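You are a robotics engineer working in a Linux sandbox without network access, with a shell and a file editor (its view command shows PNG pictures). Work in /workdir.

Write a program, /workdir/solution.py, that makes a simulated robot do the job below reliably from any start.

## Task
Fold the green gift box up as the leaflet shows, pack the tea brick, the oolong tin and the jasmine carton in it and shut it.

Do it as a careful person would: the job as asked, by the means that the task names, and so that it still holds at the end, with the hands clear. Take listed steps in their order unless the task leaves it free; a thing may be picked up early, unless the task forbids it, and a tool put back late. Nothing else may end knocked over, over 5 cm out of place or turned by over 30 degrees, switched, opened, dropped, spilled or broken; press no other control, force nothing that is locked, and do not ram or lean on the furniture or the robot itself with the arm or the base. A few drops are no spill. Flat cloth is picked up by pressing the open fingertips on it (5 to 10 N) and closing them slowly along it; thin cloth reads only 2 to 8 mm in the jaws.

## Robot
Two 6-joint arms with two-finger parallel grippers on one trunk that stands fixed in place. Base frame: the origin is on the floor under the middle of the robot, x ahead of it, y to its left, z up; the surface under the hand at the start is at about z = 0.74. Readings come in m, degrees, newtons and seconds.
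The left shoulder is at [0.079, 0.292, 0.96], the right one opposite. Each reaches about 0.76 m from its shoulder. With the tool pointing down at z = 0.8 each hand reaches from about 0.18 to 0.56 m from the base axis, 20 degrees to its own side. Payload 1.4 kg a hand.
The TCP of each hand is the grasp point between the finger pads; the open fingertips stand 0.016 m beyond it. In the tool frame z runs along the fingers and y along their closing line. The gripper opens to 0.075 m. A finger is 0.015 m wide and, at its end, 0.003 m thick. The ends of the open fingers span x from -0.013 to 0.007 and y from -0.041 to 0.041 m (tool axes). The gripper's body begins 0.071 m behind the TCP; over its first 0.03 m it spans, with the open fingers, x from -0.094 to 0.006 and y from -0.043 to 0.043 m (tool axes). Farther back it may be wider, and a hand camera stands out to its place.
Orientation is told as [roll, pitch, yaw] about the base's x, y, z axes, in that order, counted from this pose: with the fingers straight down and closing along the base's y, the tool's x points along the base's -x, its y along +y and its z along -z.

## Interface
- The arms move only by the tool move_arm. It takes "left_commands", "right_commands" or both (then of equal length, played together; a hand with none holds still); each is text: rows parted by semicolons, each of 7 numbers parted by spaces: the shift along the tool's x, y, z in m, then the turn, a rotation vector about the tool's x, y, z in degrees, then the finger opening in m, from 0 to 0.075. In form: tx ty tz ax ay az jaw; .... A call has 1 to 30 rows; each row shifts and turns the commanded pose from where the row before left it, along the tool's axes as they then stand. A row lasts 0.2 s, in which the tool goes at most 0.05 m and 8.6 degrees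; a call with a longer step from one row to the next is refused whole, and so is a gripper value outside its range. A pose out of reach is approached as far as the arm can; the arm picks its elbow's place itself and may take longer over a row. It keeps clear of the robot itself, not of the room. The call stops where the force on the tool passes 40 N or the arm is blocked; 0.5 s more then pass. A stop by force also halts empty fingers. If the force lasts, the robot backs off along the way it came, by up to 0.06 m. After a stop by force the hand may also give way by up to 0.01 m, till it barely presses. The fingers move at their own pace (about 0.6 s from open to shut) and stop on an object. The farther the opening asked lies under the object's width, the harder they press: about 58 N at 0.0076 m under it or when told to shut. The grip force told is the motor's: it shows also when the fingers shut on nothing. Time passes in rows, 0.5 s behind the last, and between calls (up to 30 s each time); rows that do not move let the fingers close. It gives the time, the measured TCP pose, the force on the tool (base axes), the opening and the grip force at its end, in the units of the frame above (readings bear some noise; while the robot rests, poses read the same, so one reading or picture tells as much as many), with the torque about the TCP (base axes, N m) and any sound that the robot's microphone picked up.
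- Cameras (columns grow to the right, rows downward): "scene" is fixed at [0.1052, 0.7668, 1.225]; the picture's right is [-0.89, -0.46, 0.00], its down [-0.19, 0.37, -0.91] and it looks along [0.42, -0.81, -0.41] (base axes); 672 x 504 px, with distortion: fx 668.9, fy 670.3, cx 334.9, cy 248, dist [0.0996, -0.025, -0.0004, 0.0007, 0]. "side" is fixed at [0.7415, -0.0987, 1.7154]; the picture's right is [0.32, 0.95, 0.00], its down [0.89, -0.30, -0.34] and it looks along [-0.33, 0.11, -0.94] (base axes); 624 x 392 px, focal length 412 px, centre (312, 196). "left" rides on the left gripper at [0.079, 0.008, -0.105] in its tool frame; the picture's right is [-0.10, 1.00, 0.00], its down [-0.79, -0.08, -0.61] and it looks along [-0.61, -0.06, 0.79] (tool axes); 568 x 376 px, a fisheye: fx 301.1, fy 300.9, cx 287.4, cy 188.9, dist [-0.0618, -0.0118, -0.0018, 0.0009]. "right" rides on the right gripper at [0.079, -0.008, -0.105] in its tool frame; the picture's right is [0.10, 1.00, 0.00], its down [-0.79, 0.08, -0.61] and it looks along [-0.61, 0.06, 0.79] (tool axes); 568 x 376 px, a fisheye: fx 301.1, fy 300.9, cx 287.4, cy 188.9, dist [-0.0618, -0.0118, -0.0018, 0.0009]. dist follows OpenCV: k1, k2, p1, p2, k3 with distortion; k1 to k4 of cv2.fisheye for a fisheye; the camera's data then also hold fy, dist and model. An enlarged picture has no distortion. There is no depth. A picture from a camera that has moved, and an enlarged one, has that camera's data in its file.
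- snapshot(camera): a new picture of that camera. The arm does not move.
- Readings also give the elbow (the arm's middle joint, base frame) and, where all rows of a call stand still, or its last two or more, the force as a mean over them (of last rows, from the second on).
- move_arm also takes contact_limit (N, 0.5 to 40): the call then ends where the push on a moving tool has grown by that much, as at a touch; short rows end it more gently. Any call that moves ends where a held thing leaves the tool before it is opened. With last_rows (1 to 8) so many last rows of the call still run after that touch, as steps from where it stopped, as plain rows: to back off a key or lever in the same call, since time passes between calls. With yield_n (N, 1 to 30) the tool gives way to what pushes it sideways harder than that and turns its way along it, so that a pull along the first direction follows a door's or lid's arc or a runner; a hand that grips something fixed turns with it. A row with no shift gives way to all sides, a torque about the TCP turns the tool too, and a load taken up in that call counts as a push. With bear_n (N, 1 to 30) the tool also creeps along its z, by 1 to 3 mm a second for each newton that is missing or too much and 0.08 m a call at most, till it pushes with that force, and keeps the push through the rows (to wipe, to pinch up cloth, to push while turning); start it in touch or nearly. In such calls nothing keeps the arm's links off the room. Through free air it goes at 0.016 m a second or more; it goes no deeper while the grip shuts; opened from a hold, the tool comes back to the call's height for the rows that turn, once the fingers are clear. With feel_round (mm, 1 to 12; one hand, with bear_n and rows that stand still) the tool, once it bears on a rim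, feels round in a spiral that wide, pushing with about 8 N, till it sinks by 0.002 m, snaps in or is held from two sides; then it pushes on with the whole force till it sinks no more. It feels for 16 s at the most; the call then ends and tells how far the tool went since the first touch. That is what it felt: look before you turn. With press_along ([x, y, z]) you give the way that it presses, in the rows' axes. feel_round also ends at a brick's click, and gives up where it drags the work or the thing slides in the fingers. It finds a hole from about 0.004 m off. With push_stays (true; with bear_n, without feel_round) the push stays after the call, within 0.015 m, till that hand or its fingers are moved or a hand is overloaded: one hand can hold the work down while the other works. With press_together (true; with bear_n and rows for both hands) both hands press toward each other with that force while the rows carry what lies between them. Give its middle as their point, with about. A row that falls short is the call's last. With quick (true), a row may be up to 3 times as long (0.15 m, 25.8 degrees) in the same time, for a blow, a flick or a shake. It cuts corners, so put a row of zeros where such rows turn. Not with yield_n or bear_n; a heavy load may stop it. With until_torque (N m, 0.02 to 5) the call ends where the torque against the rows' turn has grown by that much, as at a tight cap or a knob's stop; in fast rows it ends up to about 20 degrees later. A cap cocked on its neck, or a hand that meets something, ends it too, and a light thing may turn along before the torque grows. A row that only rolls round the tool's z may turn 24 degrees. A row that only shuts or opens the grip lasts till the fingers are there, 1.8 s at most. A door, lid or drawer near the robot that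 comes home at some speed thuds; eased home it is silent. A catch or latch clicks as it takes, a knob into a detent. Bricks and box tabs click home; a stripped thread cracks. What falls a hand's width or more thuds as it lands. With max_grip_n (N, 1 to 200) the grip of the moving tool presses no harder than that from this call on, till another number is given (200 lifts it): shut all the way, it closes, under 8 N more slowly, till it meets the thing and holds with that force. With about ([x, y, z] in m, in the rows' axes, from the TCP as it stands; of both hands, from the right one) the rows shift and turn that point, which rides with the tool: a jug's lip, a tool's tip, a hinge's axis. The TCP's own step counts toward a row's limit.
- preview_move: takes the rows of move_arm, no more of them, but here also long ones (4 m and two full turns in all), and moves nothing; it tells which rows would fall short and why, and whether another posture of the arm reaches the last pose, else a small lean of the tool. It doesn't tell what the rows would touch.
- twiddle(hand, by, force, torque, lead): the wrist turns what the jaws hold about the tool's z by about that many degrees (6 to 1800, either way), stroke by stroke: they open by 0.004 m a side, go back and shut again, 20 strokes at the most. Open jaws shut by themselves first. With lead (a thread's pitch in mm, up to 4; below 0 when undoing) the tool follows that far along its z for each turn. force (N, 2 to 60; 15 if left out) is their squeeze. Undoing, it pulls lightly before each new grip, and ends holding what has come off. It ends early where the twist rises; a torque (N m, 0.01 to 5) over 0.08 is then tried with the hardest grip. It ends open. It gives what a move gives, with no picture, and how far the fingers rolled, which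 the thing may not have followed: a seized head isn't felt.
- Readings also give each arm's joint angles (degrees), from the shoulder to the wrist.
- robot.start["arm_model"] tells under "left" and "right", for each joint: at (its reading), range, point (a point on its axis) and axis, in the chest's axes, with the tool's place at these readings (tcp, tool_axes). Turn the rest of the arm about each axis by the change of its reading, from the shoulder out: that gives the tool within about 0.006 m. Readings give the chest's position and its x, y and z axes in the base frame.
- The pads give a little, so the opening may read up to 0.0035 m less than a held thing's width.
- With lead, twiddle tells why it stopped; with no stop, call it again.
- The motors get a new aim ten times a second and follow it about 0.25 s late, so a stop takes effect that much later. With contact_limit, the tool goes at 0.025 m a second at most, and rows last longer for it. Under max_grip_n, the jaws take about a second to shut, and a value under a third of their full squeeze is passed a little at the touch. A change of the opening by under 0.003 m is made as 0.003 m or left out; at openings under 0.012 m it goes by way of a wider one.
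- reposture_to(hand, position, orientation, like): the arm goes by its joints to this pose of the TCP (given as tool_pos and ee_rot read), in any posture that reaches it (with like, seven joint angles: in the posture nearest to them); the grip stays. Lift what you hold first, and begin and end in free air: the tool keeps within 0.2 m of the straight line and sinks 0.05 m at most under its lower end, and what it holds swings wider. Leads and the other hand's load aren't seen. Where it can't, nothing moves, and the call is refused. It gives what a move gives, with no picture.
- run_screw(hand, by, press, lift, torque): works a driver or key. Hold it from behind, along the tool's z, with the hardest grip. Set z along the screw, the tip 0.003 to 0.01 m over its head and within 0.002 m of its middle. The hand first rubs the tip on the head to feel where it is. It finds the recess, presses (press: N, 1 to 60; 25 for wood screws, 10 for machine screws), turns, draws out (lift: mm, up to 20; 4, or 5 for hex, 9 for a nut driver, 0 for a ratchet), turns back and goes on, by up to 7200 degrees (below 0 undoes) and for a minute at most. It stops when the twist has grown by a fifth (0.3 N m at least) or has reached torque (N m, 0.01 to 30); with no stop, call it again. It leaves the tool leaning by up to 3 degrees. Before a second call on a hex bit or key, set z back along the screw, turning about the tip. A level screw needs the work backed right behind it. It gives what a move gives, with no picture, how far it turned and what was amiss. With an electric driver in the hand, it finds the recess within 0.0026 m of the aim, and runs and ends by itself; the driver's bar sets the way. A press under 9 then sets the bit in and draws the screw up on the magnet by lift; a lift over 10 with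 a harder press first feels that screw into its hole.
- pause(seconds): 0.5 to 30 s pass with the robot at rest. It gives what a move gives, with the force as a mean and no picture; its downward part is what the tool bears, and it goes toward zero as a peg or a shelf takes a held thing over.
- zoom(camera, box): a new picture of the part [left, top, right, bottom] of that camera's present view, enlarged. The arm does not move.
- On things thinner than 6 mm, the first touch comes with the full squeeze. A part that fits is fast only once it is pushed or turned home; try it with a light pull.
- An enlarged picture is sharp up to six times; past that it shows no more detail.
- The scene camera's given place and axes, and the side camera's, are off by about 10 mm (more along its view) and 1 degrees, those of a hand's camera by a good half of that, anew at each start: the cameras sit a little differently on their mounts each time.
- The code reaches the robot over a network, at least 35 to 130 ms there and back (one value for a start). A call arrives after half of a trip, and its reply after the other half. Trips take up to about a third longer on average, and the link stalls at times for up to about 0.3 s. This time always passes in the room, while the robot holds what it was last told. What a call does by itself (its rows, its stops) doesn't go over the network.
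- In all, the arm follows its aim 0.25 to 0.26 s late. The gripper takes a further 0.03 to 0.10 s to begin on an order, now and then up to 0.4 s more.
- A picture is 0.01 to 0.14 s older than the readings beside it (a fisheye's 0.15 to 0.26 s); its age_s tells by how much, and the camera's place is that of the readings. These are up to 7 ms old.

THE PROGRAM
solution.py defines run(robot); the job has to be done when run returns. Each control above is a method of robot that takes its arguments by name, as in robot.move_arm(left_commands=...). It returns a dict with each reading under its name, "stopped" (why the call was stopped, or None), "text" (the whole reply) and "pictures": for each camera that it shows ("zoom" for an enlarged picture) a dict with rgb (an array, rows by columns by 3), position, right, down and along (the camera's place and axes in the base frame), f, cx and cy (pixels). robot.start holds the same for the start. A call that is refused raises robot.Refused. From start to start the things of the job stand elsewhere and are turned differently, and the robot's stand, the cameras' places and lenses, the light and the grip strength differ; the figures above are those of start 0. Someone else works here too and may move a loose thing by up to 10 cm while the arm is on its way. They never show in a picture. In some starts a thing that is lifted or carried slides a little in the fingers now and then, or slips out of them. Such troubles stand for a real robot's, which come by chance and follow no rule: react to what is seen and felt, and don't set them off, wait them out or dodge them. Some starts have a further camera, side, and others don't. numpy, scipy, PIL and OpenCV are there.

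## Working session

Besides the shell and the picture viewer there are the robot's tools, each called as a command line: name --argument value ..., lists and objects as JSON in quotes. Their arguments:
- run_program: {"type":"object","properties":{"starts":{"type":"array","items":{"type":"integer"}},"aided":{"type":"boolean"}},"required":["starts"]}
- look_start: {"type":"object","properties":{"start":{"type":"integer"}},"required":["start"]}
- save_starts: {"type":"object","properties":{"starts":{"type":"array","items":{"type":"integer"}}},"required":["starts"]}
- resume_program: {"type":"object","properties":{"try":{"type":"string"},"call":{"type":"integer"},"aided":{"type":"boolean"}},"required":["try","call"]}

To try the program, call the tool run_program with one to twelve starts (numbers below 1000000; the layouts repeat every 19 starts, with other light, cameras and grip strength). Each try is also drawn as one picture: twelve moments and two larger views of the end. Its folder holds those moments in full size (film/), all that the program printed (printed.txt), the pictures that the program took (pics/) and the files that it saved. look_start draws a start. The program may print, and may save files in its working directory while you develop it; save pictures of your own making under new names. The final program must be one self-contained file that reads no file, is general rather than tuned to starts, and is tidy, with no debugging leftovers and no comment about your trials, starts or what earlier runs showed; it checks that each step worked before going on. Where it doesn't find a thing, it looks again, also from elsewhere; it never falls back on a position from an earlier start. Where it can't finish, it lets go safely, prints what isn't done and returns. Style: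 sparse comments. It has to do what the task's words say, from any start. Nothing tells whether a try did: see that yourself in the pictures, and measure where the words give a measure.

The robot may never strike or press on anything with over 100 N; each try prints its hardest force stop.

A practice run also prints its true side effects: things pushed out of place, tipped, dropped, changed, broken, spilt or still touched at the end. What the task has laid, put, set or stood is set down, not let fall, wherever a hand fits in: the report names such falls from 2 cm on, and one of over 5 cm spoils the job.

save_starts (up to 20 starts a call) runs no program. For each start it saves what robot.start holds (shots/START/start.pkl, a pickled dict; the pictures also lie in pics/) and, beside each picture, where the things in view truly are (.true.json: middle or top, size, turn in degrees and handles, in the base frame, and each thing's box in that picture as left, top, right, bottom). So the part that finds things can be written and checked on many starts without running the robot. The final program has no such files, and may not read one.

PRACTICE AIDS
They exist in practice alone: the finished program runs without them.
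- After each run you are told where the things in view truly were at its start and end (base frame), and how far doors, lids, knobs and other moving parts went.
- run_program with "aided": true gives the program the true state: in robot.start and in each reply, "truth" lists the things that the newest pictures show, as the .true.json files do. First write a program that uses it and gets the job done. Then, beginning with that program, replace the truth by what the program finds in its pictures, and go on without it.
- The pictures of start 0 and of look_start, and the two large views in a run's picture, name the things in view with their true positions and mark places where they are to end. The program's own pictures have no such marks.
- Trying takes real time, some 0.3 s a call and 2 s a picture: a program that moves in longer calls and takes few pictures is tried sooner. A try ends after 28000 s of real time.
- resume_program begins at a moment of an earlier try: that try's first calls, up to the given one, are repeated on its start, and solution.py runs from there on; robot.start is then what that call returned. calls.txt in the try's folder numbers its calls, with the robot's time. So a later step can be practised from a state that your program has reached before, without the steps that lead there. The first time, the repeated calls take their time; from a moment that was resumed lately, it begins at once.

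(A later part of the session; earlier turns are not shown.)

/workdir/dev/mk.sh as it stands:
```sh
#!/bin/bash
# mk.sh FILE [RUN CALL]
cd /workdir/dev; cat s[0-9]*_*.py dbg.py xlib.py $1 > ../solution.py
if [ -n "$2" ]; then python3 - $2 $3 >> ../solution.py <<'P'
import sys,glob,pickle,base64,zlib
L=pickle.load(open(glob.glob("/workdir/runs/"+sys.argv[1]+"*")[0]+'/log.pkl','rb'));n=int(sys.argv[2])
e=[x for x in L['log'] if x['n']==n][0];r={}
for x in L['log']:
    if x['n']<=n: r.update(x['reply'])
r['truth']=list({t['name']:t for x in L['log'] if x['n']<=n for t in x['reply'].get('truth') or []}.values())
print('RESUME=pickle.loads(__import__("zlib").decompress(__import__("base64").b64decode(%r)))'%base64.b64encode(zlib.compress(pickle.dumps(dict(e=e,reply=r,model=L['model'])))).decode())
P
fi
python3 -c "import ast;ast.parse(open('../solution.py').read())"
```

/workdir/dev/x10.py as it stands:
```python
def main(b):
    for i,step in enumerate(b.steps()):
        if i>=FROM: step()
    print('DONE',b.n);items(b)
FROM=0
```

```bash
cd /workdir/dev; ./mk.sh x10.py; cat s40_rig.py s50_cal.py s60_job.py
```

```text
STIFFNESS = np.array([80., 80., 80., 10., 10., 10.])
TIP = np.array([0, 0, 0.016])
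CAMERA = np.array([0.079, 0, -0.105])
OPEN = 0.075
FINGER_BALLS = np.array([(0, 2, 10, 8), (-8, 3, -4, 16), (-28, 5, -14, 16), (-50, 8, -28, 18), (-10, 8, -32, 20), (-78, 10, -42, 20)]) / 1000
HAND_BALLS = np.array([(x, y, -68, 26) for x in (-14, -44, -76) for y in (-22, 22)]
                      + [(-44, 0, -110, 36), (-44, 0, -165, 60), (30, 0, -118, 12), (55, 0, -118, 12), (87, 0, -116, 21)]) / 1000


class Way:
    """A waypoint: the tool's point `at` is at p with the attitude R and pushes with `force`."""

    def __init__(self, R, p, force=(0, 0, 0), jaw=None, at=TIP):
        self.at, self.force, self.jaw = np.asarray(at, float), np.asarray(force, float), jaw
        self.pose = pose(R, p - R @ self.at)


class Arm:
    def __init__(self, name, start):
        self.name, self.side = name, 1 if name == LEFT else -1
        self.chain = Chain(start['arm_model'][name], np.array(start['chest position']))
        self.offset, self.mount = np.zeros(6), np.zeros(6)
        self.read(start)
        self.goal, self.target, self.jaw, self.lost = self.q, self.q, self.width, False

    def read(self, reply):
        get = lambda key: np.array(reply[f'{self.name}_{key}'])
        R = Rotation.from_euler('xyz', get('ee_rot'), degrees=True).as_matrix() @ DOWN
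        self.q = self.chain.ik(pose(R, get('tool_pos')), np.radians(get('joint angles')[Chain.MOVING]))[0]
        self.width = float(get('grip_width'))

    @property
    def pose(self):
        return self.chain.fk(self.q + self.offset)

    def place(self, at=TIP):
        return apply(self.pose, at)

    def solve(self, M, seed=None):
        """Joint readings for the true tool pose M, leaning a little at a joint's end; None if it is out of reach."""
        limits = self.chain.limits + self.offset[:, None] + (0.035, -0.035)
        q = self.chain.ik(M, (self.target if seed is None else seed) + self.offset, limits)[0]
        q, metres, radians = self.chain.ik(M, q, limits, 0.02)
        return q - self.offset if metres < 1e-3 and radians < 0.25 else None

    def lead(self, q, force, at):
        """How far the soft joints must be told beyond q to push with this force."""
        M, J, _ = self.chain.full(q)
        return J.T @ np.r_[force, np.cross(M[:3, :3] @ at, force)] / STIFFNESS

    def spheres(self, q):
        """Middles and radii of balls that enclose the hand and the forearm."""
        M, _, joints = self.chain.full(q + self.offset)
        balls = np.r_[HAND_BALLS, FINGER_BALLS + (0, self.jaw / 2, 0, 0), FINGER_BALLS * (1, -1, 1, 1) - (0, self.jaw / 2, 0, 0)]
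        forearm = np.linspace(joints[3], joints[2], 6)
        return np.r_[apply(M, balls[:, :3]), forearm], np.r_[balls[:, 3], np.full(6, 0.045)]

    def levers(self, at):
        M, J, _ = self.chain.full(self.q)
        return J[:3].T + np.cross(J[3:].T, M[:3, :3] @ at)

    def give(self, direction, at):
        """How far the point `at` gives way for each newton along this direction."""
        return ((self.levers(at) @ direction) ** 2 / STIFFNESS).sum()

    def push(self, at=TIP):
        """The force with which the point `at` pushes, from how far the joints trail their command."""
        weight = 1 / np.array([.5, .5, .5, .08, .08, .08])
        return np.linalg.lstsq(self.levers(at) * weight[:, None], STIFFNESS * (self.goal - self.q) * weight, rcond=None)[0]


class Rig:
    """Moves both soft arms by their joints."""

    def __init__(self, robot):
        self.robot = robot
        self.arms = {name: Arm(name, robot.start) for name in (LEFT, RIGHT)}
        self.heard, self.carrying = '', False

    def call(self, control, **args):
        reply = getattr(self.robot, control)(**args)
        if 'left_tool_pos' in reply:
            for arm in self.arms.values():
                arm.read(reply)
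        self.heard += reply['text']
        return reply

    def go(self, ways, **options):
        """ways: for each hand a Way or a list of them; the lists are played side by side."""
        paths = {}
        for hand, way in ways.items():
            arm, paths[hand] = self.arms[hand], []
            q, jaw = arm.target, arm.jaw
            for w in way if isinstance(way, list) else [way]:
                q, jaw = arm.solve(w.pose, q), jaw if w.jaw is None else w.jaw
                if q is None:
                    raise Hitch(f'the {hand} hand cannot reach a pose that it needs')
                paths[hand].append((q + arm.lead(q, w.force, w.at), jaw))
            arm.target = q
        if not self.play(paths, **options):
            raise Hitch('a move was stopped')

    def play(self, paths, step=0.03, turn=7., hold=0, **options):
        """Plays lists of (joints, jaw); tells whether the arms were told all of it."""
        rows = {hand: [(self.arms[hand].goal, self.arms[hand].jaw)] for hand in paths}
        for i in range(max(map(len, paths.values()))):
            ends, count = {hand: path[min(i, len(path) - 1)] for hand, path in paths.items()}, 1
            for hand, (q, _) in ends.items():
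                along = [self.arms[hand].chain.fk(x) for x in np.linspace(rows[hand][-1][0], q, 7)]
                for a, b in zip(along, along[1:]):
                    d = untwist(inv(a) @ b) * 6
                    count = max(count, np.linalg.norm(d[:3]) / step, np.degrees(np.linalg.norm(d[3:])) / turn)
            for hand, (q, jaw) in ends.items():
                rows[hand] += [(x, jaw) for x in np.linspace(rows[hand][-1][0], q, int(np.ceil(count)) + 1)[1:]]
        for hand in rows:
            rows[hand] += rows[hand][-1:] * hold
        for first in range(0, len(rows[hand]) - 1, 30):
            texts = {}
            for hand in rows:
                arm, part = self.arms[hand], rows[hand][first:first + 31]
                poses = [arm.chain.fk(q) for q, _ in part]
                steps = [untwist(inv(a) @ b) for a, b in zip(poses, poses[1:])]
                texts[hand + '_commands'] = ';'.join(' '.join(f'{v:.6f}' for v in (*d[:3], *np.degrees(d[3:]), jaw))
                                                     for d, (_, jaw) in zip(steps, part[1:]))
                arm.goal, arm.jaw = part[-1]
            reply = self.call('move_arm', **texts, **options)
            if 'left the tool' in (reply['stopped'] or '') and not self.carrying:
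                row = first + int(re.search(r'row (\d+)', reply['stopped'])[1])
                rest = {hand: rows[hand][row:] if hand in rows else [(arm.goal, arm.jaw)] for hand, arm in self.arms.items()}
                for arm in self.arms.values():
                    arm.goal = arm.q
                return self.play(rest, step=step, turn=turn, **options)
            short = [hand for hand in self.arms if reply['stopped'] or f'{hand} hand out of reach' in reply['text']]
            for hand in short:
                arm = self.arms[hand]
                arm.goal, arm.target, arm.lost = arm.q, arm.q, True
            if short:
                return False
        return True

    def jaws(self, hand, opening, **options):
        return self.play({hand: [(self.arms[hand].goal, opening)]}, **options)

    def settle(self, *hands):
        """Takes up what friction has left between free hands and their targets."""
        arms = [self.arms[hand] for hand in hands]
        return self.play({a.name: [(a.goal + np.clip(a.target - a.q, -0.015, 0.015), a.jaw)] for a in arms})


def finger_outline(side, rows=slice(None)):
    """Corners of an open finger, in tool axes."""
    section = [(5.5, 14, 2.4), (-6, 14, 2.4), (6, -10, 6.5), (-38, -10, 6.5), (7, -55, 22), (-94, -55, 22), (-94, -39, 20)]
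    return np.array([(x, side * (37.5 + y), z) for x, z, thick in section[rows] for y in (0, thick)]) / 1000


def find_fingertips(pictures, mount):
    """(point in tool axes, pixel) of each open fingertip that stands out in all the pictures."""
    brightest = np.log(np.max([cv2.blur(p.rgb.sum(2, dtype=np.float32), (2, 2)) for p in pictures], 0) + 40)
    found = []
    for side in (-1, 1):
        corners = finger_outline(side, slice(4))
        uv = pictures[0].project(corners, mount)
        u, v = uv[0].astype(int)
        shape = np.ones((112, 112), np.float32)
        cv2.fillConvexPoly(shape, cv2.convexHull(np.round((uv - (u - 14, v - 10)) * 4 - 0.5).astype(np.int32)), 0)
        shape = cv2.resize(shape, (28, 28), interpolation=cv2.INTER_AREA)
        score = cv2.matchTemplate(brightest[v - 45:v + 53, u - 49:u + 49], shape, cv2.TM_CCOEFF_NORMED)
        _, best, _, at = cv2.minMaxLoc(cv2.resize(score, None, fx=5, fy=5, interpolation=cv2.INTER_CUBIC))
        if best > 0.85:
            found.append((corners[0], uv[0] + (np.array(at) - 2) / 5 - 35.5))
    return found


class Calibration:
    """Joint offsets, camera mounts and the blank's poses, from the hand cameras' views of the flat blank."""
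    SPREAD = np.r_[[0.05] * 6, 0.006, 0.006, 0.012, [0.008] * 3]

    def __init__(self, rig):
        self.rig, self.views, self.places, self.guesses = rig, [], [], []
        self.pictures, self.tips = {hand: [] for hand in rig.arms}, {}

    def moved(self, guess):
        self.places.append(np.r_[guess[:2, 3], np.radians(yaw_of(guess))])
        self.guesses.append(self.places[-1])
        self.rig.box = guess

    def add(self, hand, picture, camera, info):
        arm = self.rig.arms[hand]
        spread = np.linalg.inv(info + np.eye(6)) * 4 + np.diag([0.0006] * 3 + [0.002] * 3) ** 2
        whiten = np.linalg.cholesky(np.linalg.inv(spread)).T
        mount = inv(arm.chain.fk(arm.q)) @ picture.pose
        self.views.append((arm, arm.q, mount, camera, whiten, len(self.places) - 1))
        self.pictures[hand].append(picture)
        self.tips[arm] = picture, mount, find_fingertips(self.pictures[hand], mount)
        self.solve()

    def solve(self):
        left, right = self.rig.arms[LEFT], self.rig.arms[RIGHT]

        def residuals(x):
            out, own = [], {left: x[:12], right: x[12:24]}
            for arm, q, mount, camera, whiten, place in self.views:
                bx, by, yaw = x[25 + 3 * place:28 + 3 * place]
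                seen = flat_pose(bx, by, np.degrees(yaw), x[24]) @ camera
                out.append(whiten @ untwist(inv(seen) @ arm.chain.fk(q + own[arm][:6]) @ mount @ twist(own[arm][6:])))
            for arm, (picture, mount, tips) in self.tips.items():
                out += [np.r_[(picture.project(p, mount @ twist(own[arm][6:])) - uv) / (0.5, 1), np.zeros(4)] for p, uv in tips]
            return np.concatenate(out)

        x = np.r_[left.offset, left.mount, right.offset, right.mount, self.rig.box[2, 3], np.ravel(self.places)]
        prior = np.r_[np.zeros(24), TABLE, np.ravel(self.guesses)]
        firm = np.r_[self.SPREAD, self.SPREAD, 0.0005, [0.05, 0.05, 0.1] * len(self.places)] ** -2
        for _ in range(2):
            r = residuals(x)
            J = np.array([residuals(x + d) - r for d in np.eye(len(x)) * 1e-6]).T / 1e-6
            weight = np.ones(len(r))
            for _ in range(8):
                step = -np.linalg.solve(J.T @ (J * weight[:, None]) + np.diag(firm), J.T @ (weight * r) + firm * (x - prior))
                self.misfit = ((r + J @ step).reshape(-1, 6) ** 2).mean(1)
                weight = np.repeat(1 / (1 + self.misfit / 4), 6)
            x = x + step
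        left.offset, left.mount, right.offset, right.mount = x[:24].reshape(4, 6)
        self.places = list(x[25:].reshape(-1, 3))
        bx, by, yaw = self.places[-1]
        self.rig.box = flat_pose(bx, by, np.degrees(yaw), x[24])


class Job(Rig):
    def __init__(self, robot):
        super().__init__(robot)
        self.box, self.angles = np.eye(4), dict.fromkeys(NAMES, 0.)
        self.calibration = Calibration(self)

    def shoot(self, camera):
        """A picture and the camera's best known pose in the base frame."""
        picture = Picture(self.call('snapshot', camera=camera)['pictures'][camera])
        if camera not in self.arms:
            return picture, picture.pose
        arm = self.arms[camera]
        return picture, arm.pose @ inv(arm.chain.fk(arm.q)) @ picture.pose @ twist(arm.mount)

    def obstacles(self, hand):
        """Points on the box, the table, the robot's trunk and the other arm."""
        other = self.arms[LEFT if hand == RIGHT else RIGHT]
        middles, radii = other.spheres(other.q)
        shell = middles[:, None] + radii[:, None, None] * np.r_[np.eye(3), -np.eye(3)]
        return cKDTree(np.r_[apply(self.box, box_points(self.angles)), shell.reshape(-1, 3), FURNITURE])

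    def clearance(self, hand, q, obstacles):
        middles, radii = self.arms[hand].spheres(q)
        return (np.minimum(obstacles.query(middles)[0], middles[:, 2] - TABLE - 0.02) - radii).min()

    def route(self, hand, way):
        """Joint poses that lead to the waypoint, over the box if the straight way is not clear."""
        arm, obstacles, best = self.arms[hand], self.obstacles(hand), (-1, None)

        def detours(M):
            x, y, z = apply(M, TIP)
            lifted, high = pose(p=(0, 0, 0.07)) @ M, Way(rot(Y, -35) @ DOWN, (np.clip(x, 0.34, 0.45), y, TABLE + 0.27)).pose
            return [], [lifted], [high], [lifted, high]

        for rise in detours(arm.pose):
            for fall in detours(way.pose):
                stops = [arm.q]
                for M in rise + fall[::-1] + [way.pose]:
                    stops.append(arm.solve(M, stops[-1]))
                    if stops[-1] is None:
                        break
                else:
                    gaps = [self.clearance(hand, q, obstacles) for a, b in zip(stops, stops[1:]) for q in np.linspace(a, b, 9)]
                    gap = min(min(gaps) - min(gaps[0], gaps[-1], 0.02), 0) - 0.0005 * len(stops)
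                    best = max(best, (gap, stops[1:]), key=lambda option: option[0])
                    if gap > -0.0025:
                        return best[1]
        return best[1]

    def travel(self, ways):
        """Moves free hands to their waypoints, one after the other."""
        for hand, way in ways.items():
            arm = self.arms[hand]
            for _ in range(3):
                stops, lost = self.route(hand, way), arm.lost
                if stops is None:
                    raise Hitch(f'the {hand} hand cannot reach a pose that it needs')
                if lost:
                    arm.goal = arm.q
                arm.target, arm.lost = stops[-1], False
                path = [(q, arm.jaw) for q in stops[:-1]] + [(stops[-1], arm.jaw if way.jaw is None else way.jaw)]
                if self.play({hand: path}, step=0.04, turn=8):
                    if lost:
                        arm.goal = arm.q
                        self.play({hand: path[-1:]})
                    break
            else:
                raise Hitch(f'the way of the {hand} hand is blocked')

    def lookout(self, hand):
        """Where the hand stands aside and its camera overlooks the work."""
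        eye = np.array([0.25, 0.27 * self.arms[hand].side, TABLE + 0.345])
        return Way(attitude((0.385, 0, TABLE + 0.05) - eye, -X) @ rot(Y, 18), eye, jaw=OPEN, at=CAMERA)

    def parked(self, hand):
        arm = self.arms[hand]
        return np.linalg.norm((arm.pose - self.lookout(hand).pose)[:3, 3]) < 0.02 and arm.jaw == OPEN and not arm.lost

    def park(self, *hands):
        for hand in sorted(hands or self.arms, key=lambda hand: -self.arms[hand].place()[2]):
            if not self.parked(hand):
                self.travel({hand: self.lookout(hand)})

    def withdraw(self):
        """Takes the load off both hands, lets go of the card and draws the fingers back along themselves."""
        busy = [arm for arm in self.arms.values() if arm.place()[2] < TABLE + 0.22]
        for arm in busy:
            self.play({arm.name: [(arm.q, arm.width + 0.02 * (0.0012 < arm.width < 0.05))]}, hold=2, max_grip_n=200)
        for arm in busy:
            back = arm.chain.ik(pose(p=0.025 * Z) @ arm.chain.fk(arm.q) @ pose(p=-0.06 * Z), arm.q)[0]
            self.play({arm.name: [(back, arm.jaw)]}, step=0.015)
            arm.target = back

    def view_flat(self, hand, view=None):
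        picture, camera = view or self.shoot(hand)
        camera = inv(self.box) @ camera
        best = (None, None, 0)
        for nudge in ((0, 0), (.08, 0), (-.08, 0), (0, .08), (0, -.08)):
            fit = fit_flat(picture, fit_flat(picture, camera @ twist(np.r_[0, 0, 0, nudge, 0]))[0], (8, 5, 3, 3))
            best = max(best, fit, key=lambda f: f[2])
            if best[2] > 350:
                break
        if best[2] > 200:
            self.calibration.add(hand, picture, *best[:2])
        return best[2] > 200

    def locate_blank(self, *cameras):
        self.park()
        views = {camera: self.shoot(camera) for camera in (LEFT, RIGHT) + cameras}
        self.calibration.moved(find_blank(views.values())[0])
        return sum(self.view_flat(hand, views[hand]) for hand in self.arms)

    def viewpoint(self, hand, target, yaw, lean, pitch, distance):
        """The tool pose from which the hand's camera looks at the target."""
        side = self.arms[hand].side
        R = rot(X, -lean * side) @ rot(Y, pitch) @ rot(Z, -yaw * side) @ DOWN
        return Way(R, target - R @ (-0.61, 0, 0.79) * distance, at=CAMERA)

    def calibrate(self, count):
        for hand, arm in self.arms.items():
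            done = 0
            for view in VIEWPOINTS:
                for pull in (0, 0.06, 0.12):
                    way = self.viewpoint(hand, apply(self.box, CENTROID) + pull * arm.side * Y, *view)
                    if arm.solve(way.pose) is not None and way.pose[0, 3] > 0.2:
                        with suppress(Hitch):
                            self.go({hand: way}, step=0.04, turn=8, hold=1)
                            done += self.view_flat(hand)
                        break
                if done == count:
                    break
            self.park(hand)

    def finger(self, hand, p, force=(0, 0, 0), lean=25):
        """Shut fingers that point down at p (base frame), leaning to their own side."""
        return Way(attitude((0.15, -self.arms[hand].side * np.tan(np.radians(lean)), -1), -X), p, force, jaw=0)

    def slide_blank(self, goal):
        """One stroke of two fingertips that takes the flat blank toward the goal."""
        start, turn = self.box, wrap(yaw_of(goal) - yaw_of(self.box))
        share = 1 / np.ceil(abs(turn) / 46 + 1e-6)
        first, last = apply(start, CENTROID), apply(goal, CENTROID)
        track = [pose(rot(Z, yaw_of(start) + turn * u), first + (last - first) * u) @ pose(p=-CENTROID)
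                 for u in np.linspace(0, share, 6)]
        spots = np.array([apply(M, SPOTS) for M in track])
        off = np.abs(spots[..., 0] - 0.39).max(0)
        apart = (spots[:, :, None, 1] - spots[:, None, :, 1]).min(0)
        pair = np.unravel_index(np.argmax(np.minimum(apart, 0.24) - 0.2 * apart - 1.2 * np.maximum(off[:, None], off)), apart.shape)
        lines = {hand: spots[:, k] for hand, k in zip(self.arms, pair)}
        self.go({hand: [self.finger(hand, line[0] + lift * Z) for lift in (0.06, 0.012)] for hand, line in lines.items()})
        self.go({hand: self.finger(hand, line[0], -5 * Z) for hand, line in lines.items()}, step=0.01)
        for hand, line in lines.items():
            line += self.arms[hand].place() - line[0]
        pull = {hand: unit(line[-1] - line[-2]) * 2.5 - 5 * Z for hand, line in lines.items()}
        self.go({hand: [self.finger(hand, b, unit(b - a) * 2.5 - 5 * Z) for a, b in zip(line, line[1:])]
                 for hand, line in lines.items()}, step=0.012)
        for _ in range(3 * (share == 1)):
            lag = {hand: (line[-1] - self.arms[hand].place()) * (1, 1, 0) for hand, line in lines.items()}
            if np.abs(list(lag.values())).max() > 0.005:
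                pull = {hand: pull[hand] + np.clip(lag[hand] * 150, -2, 2) for hand in lines}
                self.go({hand: self.finger(hand, line[-1], pull[hand]) for hand, line in lines.items()}, step=0.008)
        self.go({hand: [self.finger(hand, arm.place() + lift * Z) for lift in (0.002, 0.06)] for hand, arm in self.arms.items()},
                step=0.015)


FURNITURE = np.array([(x, y, z) for y in np.arange(-0.37, 0.38, 0.02) for x, z in ((0.15, 0.85), (0.15, 0.875), (0.15, 0.9), (0.12, 0.9))])
SPOTS = np.array([(x, y, 0.003) for x, y in [(0, -.08), (0, 0), (0, .08), (0, .16), (0, .2), (0, .24)]]
                 + [(s * x, y, 0.003) for s in (-1, 1) for x, y in
                    [(.06, -.08), (.06, 0), (.06, .08), (.06, .14), (.06, .19), (.05, .24), (.12, -.025), (.12, .025), (.18, -.02), (.18, .02)]])
VIEWPOINTS = [(20, 35, -5, .27), (60, 15, 0, .24), (125, 0, -15, .27), (80, -15, 0, .25), (40, -10, 20, .26),
              (-25, 0, 15, .28), (0, 10, 15, .24), (110, 15, -30, .33), (60, 30, -20, .3), (45, 25, -20, .35)]
```

```bash
cd /workdir/dev; cat s70_fold.py
```

```text
class Folder(Job):
    def crease(self, name):
        return Crease(self.box, name, self.angles)

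    def pinch(self, hand, name, length, tilt, grip, pitch=0, x=0.):
        """Takes a lying panel between its crease and its edge and tips the hand to raise it."""
        crease, arm = self.crease(name), self.arms[hand]
        inside = min((OPEN - length) * 0.6, 0.013)

        def way(tip, width, inside, press=0., lift=0., jaw=None, share=0.):
            R = crease.astride(90 + tip, pitch)
            inner = finger(R, -crease.out, width)
            way = Way(R, crease.point(180, inside, x) + (HALF + lift) * Z, -press * Z, jaw, inner)
            way.at = inner + (TIP - inner) * share
            return way

        self.travel({hand: way(-3, OPEN, inside, lift=0.065, jaw=OPEN)})
        self.go({hand: way(-3, OPEN, inside, lift=0.004)})
        self.settle(hand)
        self.go({hand: way(-3, OPEN, inside, 22, share=0.2)}, step=0.01)
        self.go({hand: way(-3, length + inside - 0.002, inside - 0.002, 22, jaw=0.03, share=0.2)}, hold=5, max_grip_n=min(grip, 16))
        if arm.width > length * np.cos(np.radians(self.angles[name])) - 0.008:
            for tip, force in ((10, min(grip, 16)), (tilt, grip)):
                self.go({hand: way(tip, arm.width, 0.003, 21)}, step=0.005, turn=3, max_grip_n=force)
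            self.call('pause', seconds=4)
        else:
            tilt = 0
        self.go({hand: way(tilt, OPEN, 0.006, 2, jaw=OPEN)}, hold=2)
        self.go({hand: [way(0, OPEN, inside, lift=0.01), way(0, OPEN, inside, lift=0.08)]}, max_grip_n=200)

    def sweep(self, hand, crease, start, end, way, force=0., inward=0., stride=10):
        """Pushes a panel round along way(angle), harder wherever it lags, and tells how far it got."""
        arm, angle = self.arms[hand], start
        for _ in range(20):
            asked = min(angle + stride, end + 1)
            aim, normal = way(asked), crease.ray(asked + 90)
            aim.force = force * (normal - inward * crease.ray(asked))
            self.go({hand: aim}, step=0.012)
            lag = (apply(aim.pose, aim.at) - arm.place(aim.at)) @ normal
            angle = asked - np.degrees(lag / crease.radius(arm.place(aim.at)))
            if angle > end - 1.5 or arm.push(aim.at) @ normal > 20:
                break
            force = max(force + min(lag / arm.give(normal, aim.at), 4), 0)
        return angle

    def tuck_height(self):
        return apply(panel_frames(self.angles)['tuck'], (0, 0.267, 0))[2]

    def fold_back_wall(self, end):
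        """The left hand holds the base while the right one gets under the lid and lays the back wall over."""
        crease, rest = self.crease('back'), self.angles['back']
        lying = rest < 42

        def holder(lift, press=0.):
            spot = crease.point(180, 0.07 if lying else 0.097, 0.01)
            return Way(crease.astride(124 if lying else 142, 10), spot + (HALF + lift) * Z, -press * Z, 0)

        def under(radius, angle, tool, force=0., gap=0.):
            return Way(crease.astride(tool, 10), crease.point(angle, radius, 0.01, 0.004 + gap), force * crease.ray(angle + 90), 0)

        def pusher(angle, radius=0.046, force=0., gap=0.):
            return under(radius, angle, np.interp(angle, (65, 110, 155), (28, 32, 68)), force, gap)

        self.go({LEFT: [holder(0.08), holder(0.01)]})
        self.go({LEFT: holder(0, 12 if lying else 9)}, step=0.01)
        if lying:
            low = np.interp(self.tuck_height(), (0.008, 0.02), (2.1, 3.4))
            self.go({RIGHT: [under(0.25, 18, 36), under(0.228, low + 1, 36)]})
            self.go({RIGHT: under(0.226, low, 36)})
            self.settle(RIGHT)
            self.go({RIGHT: under(0.201, low + 0.6, 36)}, step=0.005)
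            arc = [(0.185, 15, 33), (0.168, 35, 25), (0.152, 55, 24), (0.145, 75, 25), (0.145, 95, 28), (0.145, 114, 32)]
            self.go({RIGHT: [under(*a, 2) for a in arc]}, step=0.02)
            self.call('pause', seconds=4)
            self.go({RIGHT: [under(*a) for a in arc[:1:-1]] + [under(0.2, 30, 35)]})
        else:
            self.go({RIGHT: [under(0.2, 30, 35), pusher(rest, 0.045, gap=0.02), pusher(rest, gap=0.005)]})
            self.settle(RIGHT)
            reached = self.sweep(RIGHT, crease, max(rest, 65), end, pusher)
            self.call('pause', seconds=8)
            self.go({RIGHT: [pusher(angle) for angle in np.linspace(reached, 60, 6)] + [under(0.2, 30, 35)]}, step=0.015)
        self.go({LEFT: [holder(0.002), holder(0.06)]}, step=0.015)

    def fold_front_wall(self, end):
        """The left hand takes the front wall by its faces and lays it over; the right one keeps the box from sliding."""
        crease, back, rest = self.crease('front'), self.crease('back'), self.angles['front']

        def grip(angle, radius=0.043, jaw=0., down=0.):
            return Way(crease.astride(max(angle, 38), 22), crease.point(angle, radius, 0.015), -down * Z, jaw)

        def pusher(angle, tool=None, jaw=0.03):
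            R = crease.astride(tool or np.interp(angle, (120, 155), (95, 72)), 22)
            return Way(R, crease.point(angle, 0.046, 0.015, 0.002), jaw=jaw, at=finger(R, crease.out, jaw))

        def stop(gap, lift, force=(0, 0, 0)):
            return Way(back.astride(33, 10), back.point(0, 0.004 + gap, 0.015) + lift * Z, force, 0)

        self.go({LEFT: [grip(max(rest, 50), 0.12, 0.026), grip(rest, 0.075, 0.026), grip(rest, jaw=0.026)],
                 RIGHT: [stop(0.12, 0.1), stop(0.03, 0.02), stop(0.008, 0.004)]})
        self.settle(LEFT, RIGHT)
        self.go({LEFT: grip(max(rest, 38), down=4)}, hold=4)
        self.go({LEFT: [grip(a, down=np.interp(a, (40, 90, 118), (5, 8, 12))) for a in np.linspace(max(rest, 38), 118, 7)]},
                step=0.008, turn=5)
        self.go({RIGHT: [stop(0, 0.002, -2 * back.out), stop(0, 0, -3 * back.out - 6 * Z)]}, step=0.005)
        self.go({LEFT: [pusher(120, 116, 0.012), pusher(120, 116, 0.012), pusher(122)]}, turn=5)
        reached = self.sweep(LEFT, crease, 122, end, pusher, 1.5, 0.15)
        self.call('pause', seconds=8)
        self.go({LEFT: [pusher(a) for a in np.linspace(reached, 95, 5)] + [grip(90, jaw=0.03), grip(90, 0.1, 0.03)]}, step=0.012)
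        self.go({RIGHT: [stop(0.006, 0.006), stop(0.12, 0.1)]})

    def at(self, x, y, z=0.):
        return apply(self.box, (x, y, z))

    def aim(self, along, stalk):
        return attitude(self.box[:3, :3] @ along, self.box[:3, :3] @ stalk)

    def turn_box(self, goal):
        """The right hand takes the front wall by its faces and slides the box round to the goal."""
        crease, start = self.crease('front'), self.box
        turn = wrap(yaw_of(goal) - yaw_of(start))

        def way(share, lift=0., jaw=0.):
            box = pose(rot(Z, turn * share) @ start[:3, :3], start[:3, 3] + share * (goal - start)[:3, 3])
            spot = apply(box @ inv(start), crease.point(self.angles['front'], 0.042)) + 0.04 * box[:3, 0]
            return Way(attitude(-Z, box[:3, 0]), spot + lift * Z, jaw=jaw)

        self.travel({RIGHT: way(0, 0.06, 0.035)})
        self.go({RIGHT: way(0, jaw=0.035)})
        self.settle(RIGHT)
        self.jaws(RIGHT, 0)
        held = self.arms[RIGHT].width > 0.001
        if held:
            self.go({RIGHT: [way(u) for u in np.linspace(0, 1, 6)]}, step=0.015, turn=6)
            self.box = goal
        self.jaws(RIGHT, 0.035)
        self.go({RIGHT: way(float(held), 0.09, 0.035)})

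    def hold_base(self, side, x=0.025, jaw=0.054):
        """The hand on this side pins the base, its open jaws propping the long walls; returns the ways that let go."""
        hand, R = RIGHT if side > 0 else LEFT, self.aim((-side * 0.5, 0, -1), side * X)

        def way(back, lift, jaw, press=0.):
            return Way(R, self.at(side * (x + back), 0, 0.003 + lift), -press * Z, jaw, TIP + 0.006 * X)

        self.travel({hand: way(0.07, 0.1, 0.03)})
        self.go({hand: way(0, 0.008, 0.03)})
        self.settle(hand)
        self.go({hand: way(0, -0.001, jaw, 3)}, step=0.005)
        self.go({hand: way(0, 0, jaw, 21)}, step=0.01)
        return {hand: [way(0, 0, jaw, 2), way(0, 0.012, 0.03), way(0.07, 0.1, 0.03)]}

    def fold_ear(self, name, end, nudge=False):
        """A fingertip swings the ear round past its place, so that it springs back to a right angle."""
        (kind, side), crease, rest = name, self.crease(name), self.angles[name]
        hand, back = RIGHT if side > 0 else LEFT, kind == 'back ear'

        def way(angle, gap=0., lift=0.):
            yaw = np.interp(angle, (-25, 60, 152), (-10, 5, 42) if back else (5, -5, -15))
            roll = np.interp(angle, (60, 152), (-45, -63)) if back else np.interp(angle, (-25, 60), (-18, 0))
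            along = rot(Z, -yaw * side) @ rot(Y, -side * (43 if back else 55)) @ (-side * X)
            R = self.aim(along, rot(along, roll * side) @ Z)
            p = crease.point(angle, 0.038, 0, np.interp(angle, (0, 90), (0.014, 0.005)) + gap)
            return Way(R, p + crease.ahead * (TABLE + 0.031 + lift - p[2]), jaw=0)

        self.travel({hand: way(rest, 0.03, 0.06)})
        self.go({hand: way(rest, 0.015)})
        self.go({hand: [way(a) for a in np.linspace(rest, end, 10)]}, step=0.012)
        self.settle(hand)
        self.call('pause', seconds=7)
        self.go({hand: [way(a) for a in np.linspace(end, 80, 5)] + [way(70, 0.02, 0.08)]}, step=0.015)

    def roll(self, side):
        """One hand holds the box by its front wall; the other gets under the side wall and rolls it into the slots."""
        hand, other = (RIGHT, LEFT)[::side]
        a, start, across = self.angles, self.box, self.box[:3, 0] * side
        wall, front = lambda: self.crease(('outer', side)), self.crease('front')

        def holder(angle, radius=0.03, jaw=0., tip=0., press=0.):
            turn, heel = rot(start[:3, 0], -tip), apply(start, (0, 0.055, 0))
            R = attitude(across * 0.5 - front.ray(angle), -across)
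            return Way(turn @ R, heel + turn @ (front.point(angle, radius) - across * 0.045 - heel), -press * Z, jaw)

        def track():
            self.box = pose(p=0.85 * across * ((self.arms[other].place() - anchor) @ across)) @ start

        def nudge(angle, x=0.112):
            return Way(wall().astride(38), self.crease('back').point(angle, 0.112, 0, 0.008) + x * across, jaw=0)

        def scoop(radius, lift):
            return Way(wall().astride(38, 20), wall().point(0, radius, -0.02) + lift * Z, jaw=0)

        def lifter(angle, radius=0.045, lift=0.):
            R = wall().astride(max(angle - 16, 32), 20)
            return Way(R, wall().point(angle, radius, -0.02, 0.002) + lift * Z, jaw=0.07, at=finger(R, across, 0.07))

        def way(outer, top, inner, tool, jaw=None, radius=0.04, force=0., lift=0.):
            fold = Crease(self.box, ('inner', side), {('outer', side): outer, ('top', side): top})
            R, p = wall().astride(tool, 20), fold.point(inner, radius, -0.02, 0.002)
            if jaw is None:
                jaw = ((wall().origin - p) @ across + HALF) / np.sin(np.radians(tool))
            return Way(R, p + lift * Z, force * fold.ray(inner + 80), jaw, finger(R, -across, jaw))

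        self.heard = ''
        self.travel({other: holder(a['front'], 0.09, 0.035)})
        self.go({other: holder(a['front'], jaw=0.035)})
        self.settle(other)
        self.jaws(other, 0)
        if self.arms[other].width < 0.001:
            raise Hitch('the front wall was missed')
        anchor = self.arms[other].place()
        self.go({other: [holder(91), holder(91, press=8)]}, step=0.008)
        if a['back'] < 84:
            behind = min(a['back'], 80) - 9
            self.travel({hand: nudge(behind, 0.16)})
            self.go({hand: nudge(behind)})
            self.go({hand: nudge(99)}, step=0.012, hold=3)
            self.go({hand: [nudge(behind), nudge(behind, 0.16)]})
        if a['top', side] + a['inner', side] < 50:
            self.travel({hand: scoop(0.15, 0.05)})
            self.go({hand: scoop(0.14, 0.005)})
            self.settle(hand)
            self.go({other: [holder(90), holder(90, tip=13)]}, step=0.008)
            self.go({hand: scoop(0.11, 0.004)}, step=0.008)
            self.go({other: [holder(90, press=2), holder(90, press=14)]}, step=0.008)
            track()
            self.go({hand: [way(15, 4, 4, 35, 0), way(35, 7, 7, 33, 0), way(55, 8, 8, 33, 0, 0.035), way(75, 8, 8, 35, 0, 0.028),
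                            way(90, 8, 8, 40, 0, 0.025), way(90, 20, 12, 50, 0, 0.025, 2), way(90, 35, 12, 65, 0, 0.025, 2)]}, step=0.012)
            track()
            self.go({hand: [way(90, 35, 12, 65, jaw, 0.025, 1) for jaw in np.linspace(0.004, 0.052, 13)]})
            track()
            self.go({hand: way(90, 68, 12, 70, 0.052, 0.025, 2)}, step=0.008)
        else:
            low = max(a['outer', side] - 18, 9)
            self.go({other: holder(90, press=14)}, step=0.008)
            track()
            self.travel({hand: lifter(low, 0.1, 0.03)})
            self.go({hand: [lifter(low, 0.08)] + [lifter(angle) for angle in np.linspace(low, 92, 7)]}, step=0.01)
        for hem in range(100, 181, 10):
            radius, tool = np.interp(hem, (100, 135, 180), (0.027, 0.046, 0.04)), np.interp(hem, (100, 140, 180), (74, 83, 90))
            top = np.interp(hem, (130, 170), (90, 72))
            track()
            self.go({hand: way(90, top, hem - top, tool, radius=radius, force=3)}, step=0.008)
        for _ in range(20):
            self.go({hand: way(90, 70, 110, 90, 0.002, 0.04)}, hold=4)
            if self.arms[hand].width < 0.0105:
                break
        for jaw in (0.0095, 0.0101, 0.009, 0.0098, 0.0106):
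            if self.heard.count('click') < 2:
                self.go({hand: way(90, 90, 90, 90, 0.004, 0.05)}, hold=3)
                self.jaws(hand, jaw, hold=4)
        jaw = 0.03 if 'click' in self.heard else OPEN
        self.go({hand: way(90, 90, 90, 90, jaw, 0.05)}, hold=2)
        self.go({hand: way(90, 90, 90, 90, jaw, 0.05, lift=0.07), other: holder(90)}, step=0.015)
        self.go({other: [holder(90, jaw=0.035)] * 3 + [holder(90, 0.11, 0.035)]}, step=0.02)

    def press_wall(self, side):
        """A fingertip on the rolled wall pushes its tabs down into the slots."""
        hand, R = RIGHT if side > 0 else LEFT, self.aim((0, 0.35, -1), side * X)
        way = lambda lift, press=0.: Way(R, self.at(side * 0.0875, -0.01, 0.062 + lift), -press * Z, 0, TIP + 0.001 * X)
        self.travel({hand: way(0.05)})
        self.go({hand: way(0.006)})
        self.settle(hand)
        self.go({hand: [way(0, 3), way(0, 22)]}, step=0.008, hold=2)
        self.go({hand: [way(0), way(0.05)]}, step=0.015)


def finger(R, toward, width):
    """The inside of that fingertip which lies on the side `toward`, in tool axes."""
    return TIP + Y * np.sign(R[:, 1] @ toward) * width / 2
```

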